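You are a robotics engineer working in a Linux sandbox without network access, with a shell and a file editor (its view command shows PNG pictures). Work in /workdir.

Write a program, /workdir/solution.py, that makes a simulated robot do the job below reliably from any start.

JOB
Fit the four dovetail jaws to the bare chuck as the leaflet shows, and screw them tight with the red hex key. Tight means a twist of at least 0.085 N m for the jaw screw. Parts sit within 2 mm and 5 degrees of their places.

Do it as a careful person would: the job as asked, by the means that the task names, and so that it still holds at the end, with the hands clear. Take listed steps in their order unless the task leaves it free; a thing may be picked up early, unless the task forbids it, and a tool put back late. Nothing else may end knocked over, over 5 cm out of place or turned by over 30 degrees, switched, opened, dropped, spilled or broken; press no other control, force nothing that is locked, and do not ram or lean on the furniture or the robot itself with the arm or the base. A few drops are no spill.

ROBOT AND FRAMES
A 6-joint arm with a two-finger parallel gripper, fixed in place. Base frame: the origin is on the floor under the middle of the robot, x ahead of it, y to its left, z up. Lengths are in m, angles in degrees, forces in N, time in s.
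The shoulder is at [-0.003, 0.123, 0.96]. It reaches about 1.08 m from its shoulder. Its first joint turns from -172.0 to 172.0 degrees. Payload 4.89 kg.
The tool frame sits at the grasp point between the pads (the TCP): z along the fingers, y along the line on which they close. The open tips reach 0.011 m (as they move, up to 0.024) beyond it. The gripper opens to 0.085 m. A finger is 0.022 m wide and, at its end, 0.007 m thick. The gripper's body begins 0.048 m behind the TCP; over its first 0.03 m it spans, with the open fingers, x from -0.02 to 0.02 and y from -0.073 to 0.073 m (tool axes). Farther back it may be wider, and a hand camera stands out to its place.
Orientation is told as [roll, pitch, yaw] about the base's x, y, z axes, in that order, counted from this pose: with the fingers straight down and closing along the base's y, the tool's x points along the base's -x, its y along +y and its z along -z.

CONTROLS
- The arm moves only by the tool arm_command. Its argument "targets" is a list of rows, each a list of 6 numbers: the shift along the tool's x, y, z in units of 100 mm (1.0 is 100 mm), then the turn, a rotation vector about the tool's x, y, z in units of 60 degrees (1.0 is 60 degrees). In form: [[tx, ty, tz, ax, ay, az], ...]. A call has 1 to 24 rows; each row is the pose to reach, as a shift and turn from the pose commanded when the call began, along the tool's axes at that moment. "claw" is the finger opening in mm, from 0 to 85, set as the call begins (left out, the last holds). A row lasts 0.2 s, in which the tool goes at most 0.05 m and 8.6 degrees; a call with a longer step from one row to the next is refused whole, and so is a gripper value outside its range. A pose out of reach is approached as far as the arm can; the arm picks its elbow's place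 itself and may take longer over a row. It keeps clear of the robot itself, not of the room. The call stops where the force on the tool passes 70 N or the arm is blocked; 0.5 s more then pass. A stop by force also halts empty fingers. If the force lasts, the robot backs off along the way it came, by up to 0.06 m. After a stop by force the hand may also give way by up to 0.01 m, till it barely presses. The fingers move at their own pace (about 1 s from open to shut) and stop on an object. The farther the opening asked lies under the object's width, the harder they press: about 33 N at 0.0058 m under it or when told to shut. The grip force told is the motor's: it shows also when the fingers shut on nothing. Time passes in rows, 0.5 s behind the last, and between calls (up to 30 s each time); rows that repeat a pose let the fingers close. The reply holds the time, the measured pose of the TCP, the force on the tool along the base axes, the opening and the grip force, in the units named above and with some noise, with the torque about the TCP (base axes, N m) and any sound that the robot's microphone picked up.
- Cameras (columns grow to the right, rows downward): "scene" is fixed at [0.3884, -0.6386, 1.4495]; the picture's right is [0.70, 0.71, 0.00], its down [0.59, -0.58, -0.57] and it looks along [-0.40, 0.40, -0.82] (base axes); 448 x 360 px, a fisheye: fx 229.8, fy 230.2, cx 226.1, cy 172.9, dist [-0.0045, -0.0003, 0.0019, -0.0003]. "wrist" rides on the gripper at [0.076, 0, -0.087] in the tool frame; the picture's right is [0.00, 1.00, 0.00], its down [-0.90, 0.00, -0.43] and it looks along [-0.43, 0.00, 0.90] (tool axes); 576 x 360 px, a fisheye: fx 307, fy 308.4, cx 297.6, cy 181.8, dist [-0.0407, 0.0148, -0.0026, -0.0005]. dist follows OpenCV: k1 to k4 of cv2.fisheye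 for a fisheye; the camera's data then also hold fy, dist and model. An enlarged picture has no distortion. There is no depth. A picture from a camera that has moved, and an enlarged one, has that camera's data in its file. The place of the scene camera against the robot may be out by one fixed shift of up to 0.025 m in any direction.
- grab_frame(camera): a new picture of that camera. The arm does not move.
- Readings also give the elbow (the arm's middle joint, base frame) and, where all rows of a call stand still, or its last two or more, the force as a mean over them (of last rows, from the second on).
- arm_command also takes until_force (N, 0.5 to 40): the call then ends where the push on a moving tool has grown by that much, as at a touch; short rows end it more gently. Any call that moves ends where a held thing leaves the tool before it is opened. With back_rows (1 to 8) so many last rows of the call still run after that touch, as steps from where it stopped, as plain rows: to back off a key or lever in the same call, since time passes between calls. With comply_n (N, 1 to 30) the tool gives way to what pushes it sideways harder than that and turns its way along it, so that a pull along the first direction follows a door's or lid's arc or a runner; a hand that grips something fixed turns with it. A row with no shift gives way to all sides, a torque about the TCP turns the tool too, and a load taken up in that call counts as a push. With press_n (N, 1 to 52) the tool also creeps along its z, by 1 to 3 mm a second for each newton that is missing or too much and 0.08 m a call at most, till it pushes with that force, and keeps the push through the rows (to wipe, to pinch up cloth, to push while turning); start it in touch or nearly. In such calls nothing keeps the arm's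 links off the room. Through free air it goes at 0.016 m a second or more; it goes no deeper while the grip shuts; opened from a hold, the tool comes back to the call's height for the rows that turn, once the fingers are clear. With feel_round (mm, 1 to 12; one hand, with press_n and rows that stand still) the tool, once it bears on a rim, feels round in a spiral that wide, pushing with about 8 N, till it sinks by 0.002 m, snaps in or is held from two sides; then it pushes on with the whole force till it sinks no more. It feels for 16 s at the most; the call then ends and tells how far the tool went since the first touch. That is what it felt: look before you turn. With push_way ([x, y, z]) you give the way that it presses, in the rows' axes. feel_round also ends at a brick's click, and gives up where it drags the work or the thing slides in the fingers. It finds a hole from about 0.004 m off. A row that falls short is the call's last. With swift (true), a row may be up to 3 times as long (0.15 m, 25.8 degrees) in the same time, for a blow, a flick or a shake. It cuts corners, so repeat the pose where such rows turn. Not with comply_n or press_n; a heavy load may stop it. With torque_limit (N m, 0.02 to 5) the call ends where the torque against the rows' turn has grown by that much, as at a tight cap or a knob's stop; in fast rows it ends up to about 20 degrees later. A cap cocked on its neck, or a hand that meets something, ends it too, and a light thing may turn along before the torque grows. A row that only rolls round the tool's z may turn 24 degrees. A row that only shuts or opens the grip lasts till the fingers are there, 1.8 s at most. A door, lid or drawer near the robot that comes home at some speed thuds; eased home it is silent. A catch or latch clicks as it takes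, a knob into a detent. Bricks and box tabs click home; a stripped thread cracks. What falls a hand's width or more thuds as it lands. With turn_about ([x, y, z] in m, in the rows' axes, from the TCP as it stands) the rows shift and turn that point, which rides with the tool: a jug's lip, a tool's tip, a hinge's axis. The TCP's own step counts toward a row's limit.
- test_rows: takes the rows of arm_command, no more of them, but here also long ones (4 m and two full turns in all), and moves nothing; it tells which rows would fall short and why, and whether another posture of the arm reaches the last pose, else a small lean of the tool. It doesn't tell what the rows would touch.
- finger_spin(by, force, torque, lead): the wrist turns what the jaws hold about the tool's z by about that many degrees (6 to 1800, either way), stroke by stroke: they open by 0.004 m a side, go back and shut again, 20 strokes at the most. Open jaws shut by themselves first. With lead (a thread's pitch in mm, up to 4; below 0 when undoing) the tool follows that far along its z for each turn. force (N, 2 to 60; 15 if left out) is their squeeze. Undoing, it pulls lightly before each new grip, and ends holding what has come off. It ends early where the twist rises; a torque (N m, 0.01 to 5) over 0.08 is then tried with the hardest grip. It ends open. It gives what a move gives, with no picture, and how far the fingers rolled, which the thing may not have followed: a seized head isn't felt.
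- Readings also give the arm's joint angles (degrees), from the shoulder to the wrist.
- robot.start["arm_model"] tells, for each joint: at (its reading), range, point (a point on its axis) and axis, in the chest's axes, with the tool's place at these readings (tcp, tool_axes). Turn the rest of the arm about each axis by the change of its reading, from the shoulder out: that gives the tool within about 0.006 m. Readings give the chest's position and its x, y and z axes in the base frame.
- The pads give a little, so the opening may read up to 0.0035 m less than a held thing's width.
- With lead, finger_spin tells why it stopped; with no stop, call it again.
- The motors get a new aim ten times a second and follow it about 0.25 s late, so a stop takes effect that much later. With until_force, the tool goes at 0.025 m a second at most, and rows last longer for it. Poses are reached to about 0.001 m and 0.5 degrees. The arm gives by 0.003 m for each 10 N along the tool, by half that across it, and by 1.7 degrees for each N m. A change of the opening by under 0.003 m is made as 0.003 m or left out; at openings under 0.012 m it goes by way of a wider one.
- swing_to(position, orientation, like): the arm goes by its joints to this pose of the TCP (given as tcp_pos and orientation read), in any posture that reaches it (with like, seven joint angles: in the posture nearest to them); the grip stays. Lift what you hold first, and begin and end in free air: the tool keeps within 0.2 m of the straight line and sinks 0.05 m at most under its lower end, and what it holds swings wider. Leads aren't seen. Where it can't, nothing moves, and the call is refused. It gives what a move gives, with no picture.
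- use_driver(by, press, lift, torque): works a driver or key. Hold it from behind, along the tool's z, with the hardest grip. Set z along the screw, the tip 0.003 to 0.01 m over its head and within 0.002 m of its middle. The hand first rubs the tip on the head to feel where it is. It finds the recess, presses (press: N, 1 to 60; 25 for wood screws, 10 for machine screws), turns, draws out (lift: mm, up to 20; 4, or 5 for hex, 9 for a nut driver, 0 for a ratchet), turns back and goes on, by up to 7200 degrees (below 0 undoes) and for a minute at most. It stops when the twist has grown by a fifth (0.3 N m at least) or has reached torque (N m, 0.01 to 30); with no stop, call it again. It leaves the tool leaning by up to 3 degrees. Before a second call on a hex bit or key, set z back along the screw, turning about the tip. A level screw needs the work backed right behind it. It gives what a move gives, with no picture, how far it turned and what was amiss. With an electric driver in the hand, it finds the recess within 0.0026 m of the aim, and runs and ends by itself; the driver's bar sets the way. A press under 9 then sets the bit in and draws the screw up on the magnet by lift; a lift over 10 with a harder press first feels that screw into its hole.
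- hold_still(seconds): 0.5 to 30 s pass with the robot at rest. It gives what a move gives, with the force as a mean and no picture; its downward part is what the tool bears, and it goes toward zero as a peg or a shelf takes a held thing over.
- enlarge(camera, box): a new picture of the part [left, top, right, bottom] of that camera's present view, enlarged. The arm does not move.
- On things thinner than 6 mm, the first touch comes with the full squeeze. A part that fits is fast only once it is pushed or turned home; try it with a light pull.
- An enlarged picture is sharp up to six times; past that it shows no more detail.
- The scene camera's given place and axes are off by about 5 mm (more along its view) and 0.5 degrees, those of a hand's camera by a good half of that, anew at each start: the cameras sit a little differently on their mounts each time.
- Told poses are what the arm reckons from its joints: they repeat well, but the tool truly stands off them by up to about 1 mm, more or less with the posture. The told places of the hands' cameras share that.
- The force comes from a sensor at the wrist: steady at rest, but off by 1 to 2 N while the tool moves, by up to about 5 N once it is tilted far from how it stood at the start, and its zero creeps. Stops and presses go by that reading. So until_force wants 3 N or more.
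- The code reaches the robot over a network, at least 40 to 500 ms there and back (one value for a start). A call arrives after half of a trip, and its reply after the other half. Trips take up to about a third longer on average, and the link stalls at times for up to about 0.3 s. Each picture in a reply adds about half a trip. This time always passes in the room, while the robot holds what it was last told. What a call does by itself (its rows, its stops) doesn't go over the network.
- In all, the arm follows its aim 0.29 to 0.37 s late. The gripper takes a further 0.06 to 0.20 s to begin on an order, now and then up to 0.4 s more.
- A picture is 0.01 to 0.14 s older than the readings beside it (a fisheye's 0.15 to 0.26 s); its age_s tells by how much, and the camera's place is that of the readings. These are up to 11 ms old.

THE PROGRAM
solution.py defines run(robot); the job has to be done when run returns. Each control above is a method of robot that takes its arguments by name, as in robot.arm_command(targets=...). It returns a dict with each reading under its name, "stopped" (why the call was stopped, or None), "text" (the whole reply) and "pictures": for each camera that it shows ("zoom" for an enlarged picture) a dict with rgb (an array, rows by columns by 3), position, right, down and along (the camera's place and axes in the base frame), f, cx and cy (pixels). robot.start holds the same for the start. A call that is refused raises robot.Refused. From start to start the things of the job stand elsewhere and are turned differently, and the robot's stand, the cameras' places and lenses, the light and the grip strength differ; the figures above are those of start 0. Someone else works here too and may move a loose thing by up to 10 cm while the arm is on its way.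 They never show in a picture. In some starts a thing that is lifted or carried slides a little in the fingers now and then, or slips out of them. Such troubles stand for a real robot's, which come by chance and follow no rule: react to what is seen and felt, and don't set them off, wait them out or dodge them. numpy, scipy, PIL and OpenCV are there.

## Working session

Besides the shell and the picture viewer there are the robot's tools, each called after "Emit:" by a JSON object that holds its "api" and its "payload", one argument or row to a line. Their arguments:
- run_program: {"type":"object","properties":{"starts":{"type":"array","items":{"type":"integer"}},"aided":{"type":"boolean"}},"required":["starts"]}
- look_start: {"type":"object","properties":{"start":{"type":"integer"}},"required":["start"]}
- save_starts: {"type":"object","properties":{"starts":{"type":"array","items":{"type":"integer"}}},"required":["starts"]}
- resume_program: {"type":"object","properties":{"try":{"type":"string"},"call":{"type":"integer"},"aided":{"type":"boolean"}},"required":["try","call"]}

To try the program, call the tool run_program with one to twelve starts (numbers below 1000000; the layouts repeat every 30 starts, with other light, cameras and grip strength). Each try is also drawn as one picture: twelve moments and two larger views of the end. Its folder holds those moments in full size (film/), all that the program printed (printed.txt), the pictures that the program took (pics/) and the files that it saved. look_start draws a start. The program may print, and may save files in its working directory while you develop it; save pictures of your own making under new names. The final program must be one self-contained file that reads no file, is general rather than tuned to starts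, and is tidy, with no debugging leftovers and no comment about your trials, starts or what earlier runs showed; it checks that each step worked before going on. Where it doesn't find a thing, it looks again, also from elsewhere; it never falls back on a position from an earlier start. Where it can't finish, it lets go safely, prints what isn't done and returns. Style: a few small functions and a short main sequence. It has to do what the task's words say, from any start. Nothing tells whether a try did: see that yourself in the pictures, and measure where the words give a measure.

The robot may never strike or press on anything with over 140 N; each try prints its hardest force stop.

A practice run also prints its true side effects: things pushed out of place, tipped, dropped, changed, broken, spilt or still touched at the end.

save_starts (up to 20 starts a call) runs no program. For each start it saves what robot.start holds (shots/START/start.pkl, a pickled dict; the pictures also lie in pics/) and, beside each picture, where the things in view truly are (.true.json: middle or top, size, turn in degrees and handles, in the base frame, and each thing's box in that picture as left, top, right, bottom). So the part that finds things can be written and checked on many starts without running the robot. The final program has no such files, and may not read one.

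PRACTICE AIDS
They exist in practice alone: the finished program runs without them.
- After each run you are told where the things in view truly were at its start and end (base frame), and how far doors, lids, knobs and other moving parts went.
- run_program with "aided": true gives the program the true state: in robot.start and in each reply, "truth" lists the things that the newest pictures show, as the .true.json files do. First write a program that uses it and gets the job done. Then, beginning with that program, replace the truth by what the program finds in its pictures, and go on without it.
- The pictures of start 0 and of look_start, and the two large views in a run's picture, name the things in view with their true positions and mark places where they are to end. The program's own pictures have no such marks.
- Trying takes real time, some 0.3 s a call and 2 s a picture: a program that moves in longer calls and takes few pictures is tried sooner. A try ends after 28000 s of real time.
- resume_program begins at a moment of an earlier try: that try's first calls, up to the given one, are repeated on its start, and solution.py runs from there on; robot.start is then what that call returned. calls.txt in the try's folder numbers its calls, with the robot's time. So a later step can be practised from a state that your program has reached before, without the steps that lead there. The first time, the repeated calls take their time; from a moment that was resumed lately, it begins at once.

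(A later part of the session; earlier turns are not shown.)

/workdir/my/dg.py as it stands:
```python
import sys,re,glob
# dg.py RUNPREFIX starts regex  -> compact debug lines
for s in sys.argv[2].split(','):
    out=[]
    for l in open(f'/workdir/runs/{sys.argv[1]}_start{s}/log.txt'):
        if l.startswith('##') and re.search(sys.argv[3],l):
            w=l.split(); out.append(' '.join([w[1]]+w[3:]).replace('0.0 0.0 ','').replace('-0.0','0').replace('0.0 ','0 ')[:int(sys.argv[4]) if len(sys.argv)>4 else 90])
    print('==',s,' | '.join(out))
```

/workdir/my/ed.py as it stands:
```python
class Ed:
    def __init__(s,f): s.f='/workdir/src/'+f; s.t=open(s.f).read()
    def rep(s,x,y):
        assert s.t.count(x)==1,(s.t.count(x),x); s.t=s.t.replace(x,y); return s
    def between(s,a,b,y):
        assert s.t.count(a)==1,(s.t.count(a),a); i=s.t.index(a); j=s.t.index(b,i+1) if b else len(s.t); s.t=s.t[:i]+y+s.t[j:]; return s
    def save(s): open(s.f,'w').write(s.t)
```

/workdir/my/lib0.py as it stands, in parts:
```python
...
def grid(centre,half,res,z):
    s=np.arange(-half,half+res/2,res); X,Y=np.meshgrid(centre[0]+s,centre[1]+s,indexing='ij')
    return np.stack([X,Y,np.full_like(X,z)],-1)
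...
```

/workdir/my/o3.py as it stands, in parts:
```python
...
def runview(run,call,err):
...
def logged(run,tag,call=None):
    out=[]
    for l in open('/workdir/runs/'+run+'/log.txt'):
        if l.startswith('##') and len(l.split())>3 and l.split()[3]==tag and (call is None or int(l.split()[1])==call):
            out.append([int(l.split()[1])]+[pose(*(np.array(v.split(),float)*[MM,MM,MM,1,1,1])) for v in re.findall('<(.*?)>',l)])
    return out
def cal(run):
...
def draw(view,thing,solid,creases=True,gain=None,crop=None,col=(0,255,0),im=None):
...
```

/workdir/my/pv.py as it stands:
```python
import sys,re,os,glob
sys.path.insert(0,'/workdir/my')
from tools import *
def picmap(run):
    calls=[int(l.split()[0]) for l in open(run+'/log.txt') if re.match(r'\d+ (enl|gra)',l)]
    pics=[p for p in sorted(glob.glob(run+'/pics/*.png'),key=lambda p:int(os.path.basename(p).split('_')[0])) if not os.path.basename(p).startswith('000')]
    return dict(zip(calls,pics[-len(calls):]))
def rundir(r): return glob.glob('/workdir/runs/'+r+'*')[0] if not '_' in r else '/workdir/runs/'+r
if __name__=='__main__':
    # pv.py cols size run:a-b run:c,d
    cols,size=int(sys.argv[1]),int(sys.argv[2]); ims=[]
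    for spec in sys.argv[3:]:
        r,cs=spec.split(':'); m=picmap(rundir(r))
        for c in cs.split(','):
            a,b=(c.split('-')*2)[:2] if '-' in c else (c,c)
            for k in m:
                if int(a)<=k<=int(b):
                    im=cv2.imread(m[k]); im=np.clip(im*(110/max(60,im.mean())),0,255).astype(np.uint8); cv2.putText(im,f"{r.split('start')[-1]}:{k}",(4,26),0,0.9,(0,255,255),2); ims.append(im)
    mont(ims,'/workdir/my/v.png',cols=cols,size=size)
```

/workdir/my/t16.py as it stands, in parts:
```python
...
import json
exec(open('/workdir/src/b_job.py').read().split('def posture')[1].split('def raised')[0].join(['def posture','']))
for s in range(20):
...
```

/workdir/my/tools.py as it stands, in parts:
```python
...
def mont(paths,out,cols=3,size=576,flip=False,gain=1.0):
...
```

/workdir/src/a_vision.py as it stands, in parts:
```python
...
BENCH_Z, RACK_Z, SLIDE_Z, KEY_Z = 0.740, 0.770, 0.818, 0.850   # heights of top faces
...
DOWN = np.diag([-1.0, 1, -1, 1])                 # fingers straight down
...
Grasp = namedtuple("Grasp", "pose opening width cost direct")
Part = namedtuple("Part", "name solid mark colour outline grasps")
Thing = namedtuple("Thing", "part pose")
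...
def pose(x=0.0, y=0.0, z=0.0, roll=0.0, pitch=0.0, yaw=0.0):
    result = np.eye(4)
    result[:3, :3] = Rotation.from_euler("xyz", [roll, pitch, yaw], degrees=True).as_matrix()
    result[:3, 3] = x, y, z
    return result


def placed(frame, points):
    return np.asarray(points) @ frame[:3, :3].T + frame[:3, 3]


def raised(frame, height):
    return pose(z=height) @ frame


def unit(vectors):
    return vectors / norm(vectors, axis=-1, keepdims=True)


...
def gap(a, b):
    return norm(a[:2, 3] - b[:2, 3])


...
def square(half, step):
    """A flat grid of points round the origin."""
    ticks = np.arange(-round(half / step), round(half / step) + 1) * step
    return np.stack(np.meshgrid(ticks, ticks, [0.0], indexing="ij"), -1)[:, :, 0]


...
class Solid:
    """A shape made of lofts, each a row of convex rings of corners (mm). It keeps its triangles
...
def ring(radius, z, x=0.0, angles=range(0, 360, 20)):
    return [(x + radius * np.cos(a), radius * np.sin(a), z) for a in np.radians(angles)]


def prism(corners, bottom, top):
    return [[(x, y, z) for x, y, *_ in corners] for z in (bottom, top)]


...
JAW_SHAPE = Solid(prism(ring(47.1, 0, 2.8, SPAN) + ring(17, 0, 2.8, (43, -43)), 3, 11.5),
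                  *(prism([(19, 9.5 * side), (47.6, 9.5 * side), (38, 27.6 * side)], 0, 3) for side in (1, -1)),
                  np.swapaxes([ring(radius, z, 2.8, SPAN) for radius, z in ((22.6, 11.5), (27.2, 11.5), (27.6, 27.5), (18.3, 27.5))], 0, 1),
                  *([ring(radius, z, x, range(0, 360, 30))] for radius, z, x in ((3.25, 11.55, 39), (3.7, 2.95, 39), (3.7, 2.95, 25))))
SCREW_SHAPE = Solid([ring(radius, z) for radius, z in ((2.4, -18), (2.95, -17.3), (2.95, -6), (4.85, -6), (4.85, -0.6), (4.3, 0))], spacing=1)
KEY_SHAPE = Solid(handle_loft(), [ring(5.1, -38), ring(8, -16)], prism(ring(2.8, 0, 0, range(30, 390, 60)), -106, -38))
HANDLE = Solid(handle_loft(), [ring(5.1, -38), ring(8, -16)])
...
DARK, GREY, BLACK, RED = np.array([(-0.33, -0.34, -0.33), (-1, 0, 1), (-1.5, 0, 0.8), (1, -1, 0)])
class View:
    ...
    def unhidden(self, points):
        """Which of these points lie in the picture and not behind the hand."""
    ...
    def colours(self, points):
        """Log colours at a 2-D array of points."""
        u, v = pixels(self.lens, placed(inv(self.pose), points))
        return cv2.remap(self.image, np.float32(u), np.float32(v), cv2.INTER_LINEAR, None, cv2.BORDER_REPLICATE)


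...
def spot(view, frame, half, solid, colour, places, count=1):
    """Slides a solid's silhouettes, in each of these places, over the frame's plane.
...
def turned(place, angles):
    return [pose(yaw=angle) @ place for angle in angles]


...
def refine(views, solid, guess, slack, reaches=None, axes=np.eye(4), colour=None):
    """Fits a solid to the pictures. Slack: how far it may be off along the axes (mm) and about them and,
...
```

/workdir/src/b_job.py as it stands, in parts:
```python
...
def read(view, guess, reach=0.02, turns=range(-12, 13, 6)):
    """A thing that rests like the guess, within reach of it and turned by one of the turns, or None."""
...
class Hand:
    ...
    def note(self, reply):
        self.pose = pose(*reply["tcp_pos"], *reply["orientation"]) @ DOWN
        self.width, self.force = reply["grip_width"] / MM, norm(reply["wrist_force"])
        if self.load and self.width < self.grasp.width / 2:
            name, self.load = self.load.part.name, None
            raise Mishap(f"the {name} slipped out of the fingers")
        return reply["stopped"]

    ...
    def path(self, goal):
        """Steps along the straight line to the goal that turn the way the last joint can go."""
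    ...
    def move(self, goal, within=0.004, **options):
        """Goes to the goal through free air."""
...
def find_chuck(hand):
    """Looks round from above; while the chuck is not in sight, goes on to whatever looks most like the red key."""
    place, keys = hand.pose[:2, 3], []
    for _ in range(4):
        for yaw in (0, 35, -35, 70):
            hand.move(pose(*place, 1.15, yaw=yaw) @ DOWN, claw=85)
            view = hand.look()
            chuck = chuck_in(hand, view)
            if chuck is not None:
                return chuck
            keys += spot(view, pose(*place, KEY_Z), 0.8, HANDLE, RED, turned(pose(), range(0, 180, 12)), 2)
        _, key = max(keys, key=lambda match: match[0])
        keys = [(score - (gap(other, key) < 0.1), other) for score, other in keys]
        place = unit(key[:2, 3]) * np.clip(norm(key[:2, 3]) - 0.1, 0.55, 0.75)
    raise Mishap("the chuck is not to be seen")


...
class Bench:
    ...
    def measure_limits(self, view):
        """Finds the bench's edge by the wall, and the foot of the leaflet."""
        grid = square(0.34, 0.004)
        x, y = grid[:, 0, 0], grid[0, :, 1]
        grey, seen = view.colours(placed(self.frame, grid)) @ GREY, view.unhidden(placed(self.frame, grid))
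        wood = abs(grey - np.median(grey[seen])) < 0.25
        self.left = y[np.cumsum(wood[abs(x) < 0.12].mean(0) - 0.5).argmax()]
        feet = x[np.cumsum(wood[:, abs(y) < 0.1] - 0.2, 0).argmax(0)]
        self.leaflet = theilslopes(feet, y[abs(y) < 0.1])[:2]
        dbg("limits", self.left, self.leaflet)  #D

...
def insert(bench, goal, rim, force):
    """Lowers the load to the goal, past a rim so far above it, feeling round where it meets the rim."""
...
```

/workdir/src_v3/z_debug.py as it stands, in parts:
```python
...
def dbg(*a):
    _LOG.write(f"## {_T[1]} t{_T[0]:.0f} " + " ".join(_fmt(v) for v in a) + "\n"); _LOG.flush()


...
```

View /workdir/my/v.png

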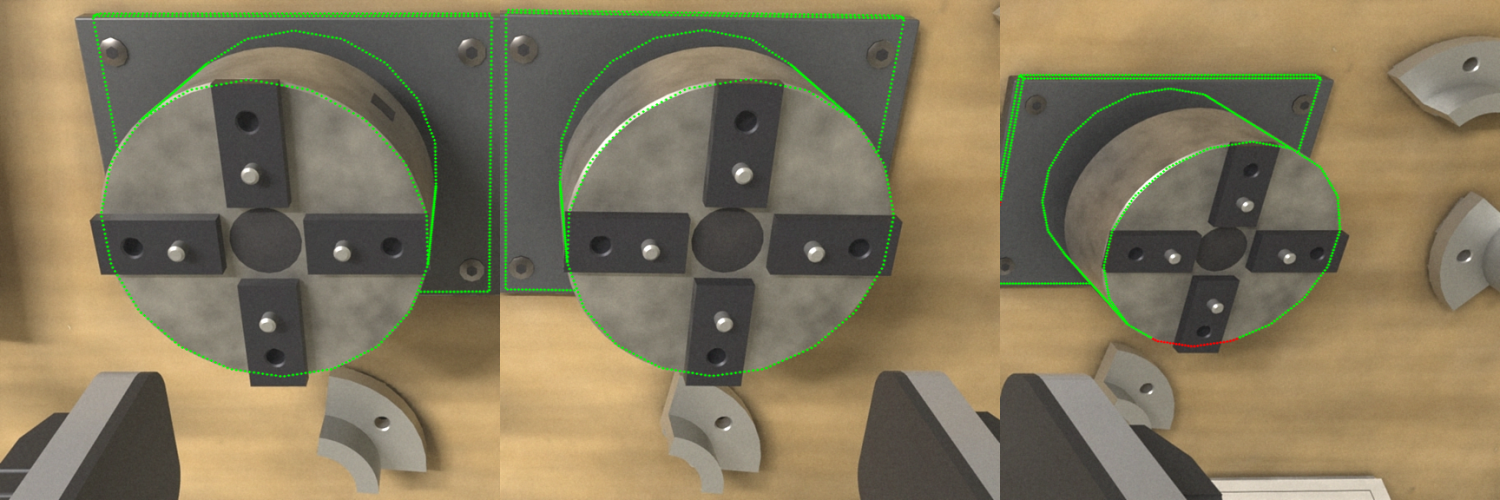

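```bash
cd /workdir/my; cat > t24.py <<'E'
from o3 import *
from multiprocessing import Pool
CH=Solid(prism([(-55,-75),(55,-75),(55,75),(-55,75)],-78,-66),[ring(50,-45),ring(50,-3)],spacing=10)
def calls(R): return [int(l.split()[0]) for l in open('/workdir/runs/'+R+'/log.txt') if re.match(r'\d+ gra',l)][1:]
def go(R):
    s=int(R.split('start')[1])%30; ref={16:'020_start16',5:'014_start5'}.get(s,R); ch=logged(ref,'calibrate')[0][1]
    c0=logged(R,'calibrate'); o=R[4:]+':'
    for c in [c for c in calls(R) if not c0 or c<c0[0][0]][:5]:
        v=runview(R,c,np.eye(4)); o+=f' [{gap(v.tool,ch):.2f}'
        for col in (BLACK,GREY):
            m=spot(v,pose(*v.tool[:2,3],SLIDE_Z),.8,CH,col,turned(pose(),range(0,180,15)),4)
            t=max([s for s,g in m if gap(g,ch)<.05]+[0]); f=max(s for s,g in m if gap(g,ch)>=.05); e=min(gap(g,ch) for s,g in m)
            o+=f' {t:.2f}/{f:.2f}'+(f'({e*1000:.0f})' if t else '')
        o+=']'
    if c0:
        ch,err=cal(R); v=runview(R,[c for c in calls(R) if c>c0[0][0]][0],err); grid=square(.34,.004); x,y=grid[:,0,0],grid[0,:,1]
        prof=np.median(v.colours(placed(raised(ch,-.078),grid))[abs(x)<.16],0); d=norm(prof[2:]-prof[:-2],axis=1)*(y[1:-1]>.12)
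        dark=(prof@DARK-cv2.blur(prof@DARK,(1,9))[:,0])*(y>.12)
        o+=f' edge {y[1:-1][d.argmax()]:.3f} {y[dark.argmax()]:.3f} {dark.max():.2f}'
    return o
if __name__=='__main__':
    with Pool(2) as P: print('\n'.join(P.map(go,['019_start16','020_start35','020_start46']+[f'019_start{s}' for s in (6,10,12,14,15,18)]+['014_start3','014_start7','020_start33','020_start48'])))
E
OMP_NUM_THREADS=1 python3 t24.py
```

```text
start16: [0.55 0.00/0.56 0.00/0.70] [0.55 0.00/0.53 0.00/0.54] [0.55 0.00/0.53 0.00/0.84] [0.55 0.00/0.55 0.00/0.73] [0.55 0.00/0.55 0.00/0.46]
start35: [0.57 0.00/0.50 0.00/0.58] [0.57 0.00/0.57 0.00/0.67] [0.57 0.00/0.53 0.00/0.55] [0.57 0.00/0.50 0.00/0.53] [0.78 0.00/0.51 0.00/0.52]
start46: [0.34 0.70/0.53(29) 0.71/0.60(29)] edge 0.260 0.264 0.42
start6: [0.41 0.43/0.47(46) 0.40/0.41(46)] [0.41 0.00/0.52 0.00/0.53] [0.41 0.68/0.51(47) 0.63/0.43(37)] edge 0.264 0.268 0.34
start10: [0.28 0.66/0.56(27) 0.65/0.76(32)] [0.28 0.67/0.42(29) 0.69/0.70(29)] edge 0.272 0.268 0.34
start12: [0.39 0.65/0.50(47) 0.68/0.88(47)] [0.39 0.00/0.57 0.00/0.71] [0.39 0.70/0.46(45) 0.74/0.75(45)] edge 0.272 0.268 0.52
start14: [0.38 0.00/0.47 0.00/0.89] [0.38 0.58/0.54(41) 0.61/0.39(41)] edge 0.272 0.268 0.35
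start15: [0.23 0.67/0.52(25) 0.66/0.43(29)] edge 0.272 0.268 0.41
start18: [0.29 0.66/0.49(35) 0.63/0.40(12)] edge 0.272 0.268 0.34
start3: [0.42 0.61/0.49(30) 0.63/0.42(30)] edge 0.272 0.268 0.33
start7: edge 0.272 0.268 0.41
start33: [0.45 0.00/0.49 0.00/0.56] [0.45 0.62/0.53(48) 0.64/0.38(33)] edge 0.272 0.268 0.45
start48: [0.28 0.73/0.47(30) 0.73/0.78(30)] edge 0.272 0.268 0.34
```

```bash
cd /workdir/my; python3 - <<'E'
t=open('t24.py').read()
t=t.replace("m=spot(v,pose(*v.tool[:2,3],SLIDE_Z),.8,CH,col,turned(pose(),range(0,180,15)),4)","m=[spot(v,pose(*v.tool[:2,3]+p[:2],SLIDE_Z),.1,CH,col,turned(pose(),range(0,180,15)))[0] for p in square(.6,.2).reshape(-1,3)]")
t=t.replace("for col in (BLACK,GREY):","for col in (BLACK,DARK+GREY/2):").replace("if c0:\n        ch,err","if 0:\n        ch,err")
open('t24.py','w').write(t)
E
time OMP_NUM_THREADS=1 python3 t24.py
```

```text
start16: [0.55 0.45/0.52(20) 0.46/0.45(20)] [0.55 0.28/0.46(38) 0.24/0.48(38)] [0.55 0.00/0.46 0.00/0.47] [0.55 0.00/0.50 0.00/0.49] [0.55 0.00/0.49 0.00/0.45]
start35: [0.57 0.00/0.49 0.00/0.52] [0.57 0.00/0.53 0.00/0.55] [0.57 0.36/0.49(13) 0.33/0.49(13)] [0.57 0.00/0.54 0.00/0.53] [0.78 0.00/0.54 0.00/0.54]
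start46: [0.34 0.66/0.50(13) 0.62/0.47(31)]
start6: [0.41 0.34/0.55(37) 0.33/0.55(31)] [0.41 0.41/0.42(15) 0.36/0.46(15)] [0.41 0.64/0.60(33) 0.62/0.59(27)]
start10: [0.28 0.57/0.49(13) 0.55/0.54(13)] [0.28 0.64/0.46(14) 0.62/0.55(14)]
start12: [0.39 0.56/0.55(3) 0.52/0.57(3)] [0.39 0.27/0.54(26) 0.28/0.58(26)] [0.39 0.58/0.52(22) 0.54/0.54(13)]
start14: [0.38 0.00/0.53 0.00/0.56] [0.38 0.59/0.55(23) 0.53/0.58(23)]
start15: [0.23 0.61/0.53(12) 0.59/0.55(12)]
start18: [0.29 0.69/0.53(6) 0.67/0.54(12)]
start3: [0.42 0.63/0.52(15) 0.59/0.58(21)]
start7:
start33: [0.45 0.00/0.54 0.00/0.57] [0.45 0.64/0.52(13) 0.62/0.57(13)]
start48: [0.28 0.73/0.46(8) 0.69/0.49(8)]
real	0m55.354s
user	1m39.309s
sys	0m0.198s
```

```bash
cd /workdir; python3 - <<'E'
import sys; sys.path.insert(0,'my')
from ed import Ed
b=Ed('b_job.py')
b.rep('''        for yaw in (0, 35, -35, 70):
            hand.move(pose(*place, 1.15, yaw=yaw) @ DOWN, claw=85)
''','''        for pitch, yaw in ((0, 0), (-20, 0), (-20, -35), (-20, 35), (-20, 70)):
            hand.move(pose(*place, 1.32, 0, pitch, yaw) @ DOWN @ pose(z=0.12), claw=85)
''')
b.rep('''        grey, seen = view.colours(placed(self.frame, grid)) @ GREY, view.unhidden(placed(self.frame, grid))
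        wood = abs(grey - np.median(grey[seen])) < 0.25
        self.left = y[np.cumsum(wood[abs(x) < 0.12].mean(0) - 0.5).argmax()]
''','''        colours = view.colours(placed(self.frame, grid))
        across = np.median(colours[abs(x) < 0.16], 0)
        self.left = y[(norm(across - gaussian_filter1d(across, 4, axis=0), axis=1) * (y > 0.12)).argmax()] - 0.004
        wood = abs(colours @ GREY - np.median(across @ GREY)) < 0.25
''')
b.save()
E
cat > my/t25.py <<'E'
from o3 import *
import types
src=open('/workdir/src/b_job.py').read(); ns=dict(vars(a_vision)); out=[]; ns['dbg']=lambda *a: out.append(a); exec(src,ns)
for d in sorted(glob.glob('/workdir/runs/019*')+glob.glob('/workdir/runs/020*')):
    R=os.path.basename(d); L=logged(R,'limits')
    if not L: continue
    ch,err=cal(R); b=types.SimpleNamespace(frame=raised(ch,-.078)); ns['Bench'].measure_limits(b,runview(R,L[0][0],err))
    print(R[9:],round(b.left,3),np.round(b.leaflet,3),end=' | ')
E
cd my; python3 t25.py; cd ..; for s in 16 30 33 34 38 39 41 42 44 48; do python3 my/dg.py 020 $s 'FALLEN|slipped out of the fingers$' 60 | tr '|' '\n' | grep -v "the thing" | awk '{k=$3$4$5; if(k!=p) printf "%s|",$0; p=k}' | sed 's/FALLEN //g; s/MISHAP the//g; s/ out of the fingers//g; s/ 0.0>/>/g; s/ 0>/>/g'; echo; done
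```

```text
10 0.264 [0.07 0.21] | 11 0.264 [-0.06  0.22] | 12 0.264 [0.   0.25] | 14 0.264 [-0.06  0.23] | 15 0.264 [-0.05  0.21] | 17 0.264 [0.   0.21] | 18 0.264 [0.08 0.2 ] | 19 0.264 [-0.03  0.19] | 4 0.264 [0.   0.22] | 6 0.264 [-0.06  0.21] | 8 0.264 [-0.1  0.2] | 16 0.264 [-0.08  0.18] | 30 0.264 [0.   0.18] | 33 0.264 [0.  0.2] | 34 0.26 [0.   0.23] | 38 0.264 [-0.1  0.2] | 39 0.264 [-0.11  0.19] | 41 0.264 [-0.05  0.22] | 42 0.264 [0.   0.25] | 44 0.264 [-0.07  0.23] | 46 0.26 [-0.08  0.18] | 48 0.264 [0.08 0.2 ] |  79  jaw slipped | 107  screw slipped | 190 screw <410 663.0 744.0> 78 | 196 screw <548.0 461.0 744.0> 78 | 202 screw <608.0 465.0 744.0> 78 |
 256 screw <635.0 101.0 744.0> 78 | 263 screw <789.0 182.0 817.0> 78 | 271 screw <758.0 300 744.0> 78 | 277 key <715.0 -64.0 748.0> 90 |
 256 screw <829.0 24.0 757.0> 180 |

 137  screw slipped | 212 jaw <819.0 278.0 749.0> 141 | 219 screw <780 42.0 744.0> 78 | 226 key <913.0 84.0 748.0> 90 |
 263 screw <641.0 183.0 744.0> 78 | 269 screw <725.0 88.0 744.0> 78 | 276 key <814.0 74.0 797.0> 4 |
 263 screw <915.0 -14.0 744.0> 78 | 270 screw <796.0 -109.0 779.0> 180 | 277 key <592.0 11.0 748.0> 90 |
 178 jaw <574.0 170 749.0> 141 | 185 jaw <841.0 376.0 757.0> 90 | 193 jaw <559.0 233.0 757.0> 90 | 199 screw <664.0 46.0 748.0> 36 | 205 screw <638.0 2.0 744.0> 78 | 211 screw <699.0 46.0 748.0> 117 | 218 key <910 191.0 761.0> 69 |
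 262 jaw <631.0 322.0 760> 90 | 268 screw <579.0 18.0 744.0> 78 |
```

```bash
cd /workdir; for s in 34 48; do tail -3 runs/020_start$s/log.txt | cut -c1-200; done; cat > my/t26.py <<'E'
from o3 import *
for s in (16,30,33,34,38,39,41,42,44,48):
    R=f'020_start{s}'; ch,err=cal(R); lines=open(f'/workdir/runs/{R}/log.txt').read().split('\n'); first=logged(R,'OVERVIEW')[0][0]; seen={}
    for l in lines:
        if re.match(r'\d+ (enl|gra)',l) and int(l.split()[0])>=first:
            for n,c,y,t in re.findall(r'(jaw|screw|key) (\[.*?\]) y(\S+) t(\d+)',l):
                c=np.array(eval(c)); p=(placed(inv(ch),c)+(0,0,.078))*1000
                if not any(norm(p-q[1])<4 for q in seen.values()): seen[len(seen)]=(n,p,t)
    print(s,'drops',len(logged(R,'DROP')),' '.join(f'{n[0]}({p[0]:.0f},{p[1]:.0f},{p[2]:.0f})t{t}' for n,p,t in seen.values() if not(n=='jaw' and abs(p[2]-89)<1.5)))
E
cd my; python3 t26.py
```

```text
170 gra {'camera': 'wrist'}
## 170 t249 OVERVIEW <787.5 -51.7 770.0 0.0 0.0 99.0>
171 gra {'camera': 'wrist'}
249 gra {'camera': 'wrist'}
## 249 t330 OVERVIEW <748.3 56.1 770.0 0.0 0.0 93.8>
250 gra {'camera': 'wrist'}
16 drops 7 j(-177,-25,13)t0 j(-91,12,13)t0 j(-168,215,9)t141 j(-135,241,19)t33 s(29,154,4)t78 s(-99,-159,34)t0 s(-17,-86,4)t78 s(29,-126,4)t78 k(49,-170,57)t3
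30 drops 5 s(-145,-75,4)t78 s(9,6,77)t78 s(-22,124,4)t78 s(-3,-74,17)t0 k(-65,-240,8)t90
33 drops 5 j(91,82,13)t0 s(-1,-51,17)t180 s(83,-116,39)t0 k(160,-107,57)t0 s(-11,-66,17)t0 s(77,-2,4)t78
34 drops 7 
38 drops 7 j(167,10,13)t0 j(-858,-753,-727)t0 j(39,153,9)t141 s(-108,-176,34)t0 s(-39,-94,9)t0 s(-17,-177,34)t0 s(0,-83,4)t78 k(133,-41,8)t90
39 drops 6 s(-89,8,4)t78 s(-16,-90,9)t0 s(-5,-87,4)t78 s(34,-121,34)t0 k(84,-101,57)t4
41 drops 5 s(-61,-182,34)t0 s(136,-87,4)t78 s(17,-183,39)t180 k(-188,-64,8)t90 s(39,-113,9)t0
42 drops 9 j(-106,45,9)t141 j(161,251,17)t90 j(-121,108,17)t90 j(-163,36,13)t0 s(-130,-176,34)t0 s(-16,-79,8)t36 s(-42,-123,4)t78 s(19,-79,8)t117 k(230,66,21)t69
44 drops 6 j(0,197,20)t90 s(-65,-95,9)t0 s(-51,-107,4)t78 s(-62,-148,34)t0 s(-3,-21,111)t0 k(35,-122,57)t3
48 drops 5 
```

```bash
cd /workdir; cat >> src/a_vision.py <<'E'


def tumbles(solid, spins):
    """Poses with the solid's middle at the origin, turned every way in steps of 20 degrees."""
    return [pose(pitch=tilt, yaw=yaw) @ pose(yaw=spin) @ pose(*-solid.middle) for tilt in range(0, 181, 20) for spin in spins
            for yaw in np.linspace(0, 360, round(17 * np.sin(np.radians(tilt))) + 1, endpoint=False)]


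def sighting(views, point, half, part, places):
    """Matches a part's silhouettes near a point in each view. Gives the mean correlation and where the sights cross."""
    matches = [spot(view, pose(*point), half, part.mark, part.colour, places)[0] for view in views]
    eyes = np.array([view.pose[:3, 3] for view in views])
    sights = unit(np.array([placed(match, part.mark.middle) for _, match in matches]) - eyes)
    across = np.eye(3) - sights[:, :, None] * sights[:, None]
    return np.mean([score for score, _ in matches]), np.linalg.solve(across.sum(0), np.einsum("nij,nj->i", across, eyes))


def study(views, point, part):
    """Fits a part that may lie any way near a point to views from several sides."""
    places, size = tumbles(part.mark, part.spins), part.mark.size
    for half in (0.03, size / 4):
        _, point = sighting(views, point, half, part, places[::len(places) // 50])
    ranked = sorted(((*sighting(views, point, size / 6, part, [place]), place) for place in places), key=lambda match: -match[0])
    slack = (5, 5, 5, 15, 15, 15)
    fits = [refine(views, part.mark, pose(*centre) @ place, slack, np.array((6, 4, 3, 2, 1.3, 0.8)[2 * (size < 0.03):]), colour=part.outline)
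            for _, centre, place in ranked[:12]]
    dbg("study", part.name, ranked[0][0], [round(f.share, 2) for f in fits])  #D
    return refine(views, part.solid, max(fits, key=lambda fit: fit.share).pose, slack, colour=part.outline)
E
sed -i 's/Part = namedtuple("Part", "name solid mark colour outline grasps")/Part = namedtuple("Part", "name solid mark colour outline spins grasps pinches")/' src/a_vision.py
cat > my/t27.py <<'E'
from o3 import *
from multiprocessing import Pool
P={'jaw':Part('jaw',JAW_SHAPE,JAW_SHAPE,GREY,None,range(0,360,20),0,0),'screw':Part('screw',SCREW_SHAPE,SCREW_SHAPE,BLACK,DARK,(0,),0,0),'key':Part('key',KEY_SHAPE,HANDLE,RED,None,range(0,180,20),0,0)}
def cases():
    out={}
    for d in sorted(glob.glob('/workdir/runs/020*')):
        for l in open(d+'/log.txt'):
            if ' FALLEN ' in l:
                w=l.replace('<','').split(); out.setdefault((os.path.basename(d),w[4],tuple(float(v)/1000 for v in w[5:8]),w[-1]),[]).append(int(w[1]))
    return [(*k,v) for k,v in out.items() if len(v)>1]
def go(c):
    R,n,p,t,calls=c; ch,err=cal(R); V=[runview(R,k,err) for k in calls]; log=[]; a_vision.dbg=lambda *a: log.append(a); t0=time.time()
    f=study(V,np.array(p)+(.004,-.006,.01 if p[2]<.77 else -.02),P[n])
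    tilt=np.degrees(np.arccos(f.pose[2,2])); low=placed(f.pose,P[n].solid.corners)[:,2].min()
    print(R[9:],n,len(V),f't{t}->{tilt:.0f} share {f.share:.2f} ncc {log[0][2]:.2f} err',((placed(f.pose,P[n].solid.middle)-p)*1000).round(1),f'low {low*1000-740:.1f}',np.sort(log[0][3])[::-1][:5],f'{time.time()-t0:.0f}s',flush=True)
    return draw(V[len(V)//2],f.pose,P[n].solid,n!='screw',crop=1.1)
if __name__=='__main__':
    with Pool(2) as Q: mont(Q.map(go,[c for c in cases() if c[1] in sys.argv[1]],1),'/workdir/my/v.png',cols=8,size=200)
E
cd my; OMP_NUM_THREADS=1 python3 t27.py jaw,screw,key
```

```text
multiprocessing.pool.RemoteTraceback: 
"""
Traceback (most recent call last):
  File "/workdir/my/t27.py", line 13, in go
    f=study(V,np.array(p)+(.004,-.006,.01 if p[2]<.77 else -.02),P[n])
  File "/workdir/src/a_vision.py", line 289, in study
    fits = [refine(views, part.mark, pose(*centre) @ place, slack, np.array((6, 4, 3, 2, 1.3, 0.8)[2 * (size < 0.03):]), colour=part.outline)
            ~~~~~~^^^^^^^^^^^^^^^^^^^^^^^^^^^^^^^^^^^^^^^^^^^^^^^^^^^^^^^^^^^^^^^^^^^^^^^^^^^^^^^^^^^^^^^^^^^^^^^^^^^^^^^^^^^^^^^^^^^^^^^^^^^
  File "/workdir/src/a_vision.py", line 259, in refine
    for reach in reaches or (4, 3, 2, 1.3, 0.8)[2 * (solid.size < 0.03):]:
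                 ^^^^^^^^^^^^^^^^^^^^^^^^^^^^^^^^^^^^^^^^^^^^^^^^^^^^^^^^
ValueError: The truth value of an array with more than one element is ambiguous. Use a.any() or a.all()
"""

The above exception was the direct cause of the following exception:

Traceback (most recent call last):
  File "/workdir/my/t27.py", line 18, in <module>
    with Pool(2) as Q: mont(Q.map(go,[c for c in cases() if c[1] in sys.argv[1]],1),'/workdir/my/v.png',cols=8,size=200)
                            ~~~~~^^^^^^^^^^^^^^^^^^^^^^^^^^^^^^^^^^^^^^^^^^^^^^^^^^
ValueError: The truth value of an array with more than one element is ambiguous. Use a.any() or a.all()
```

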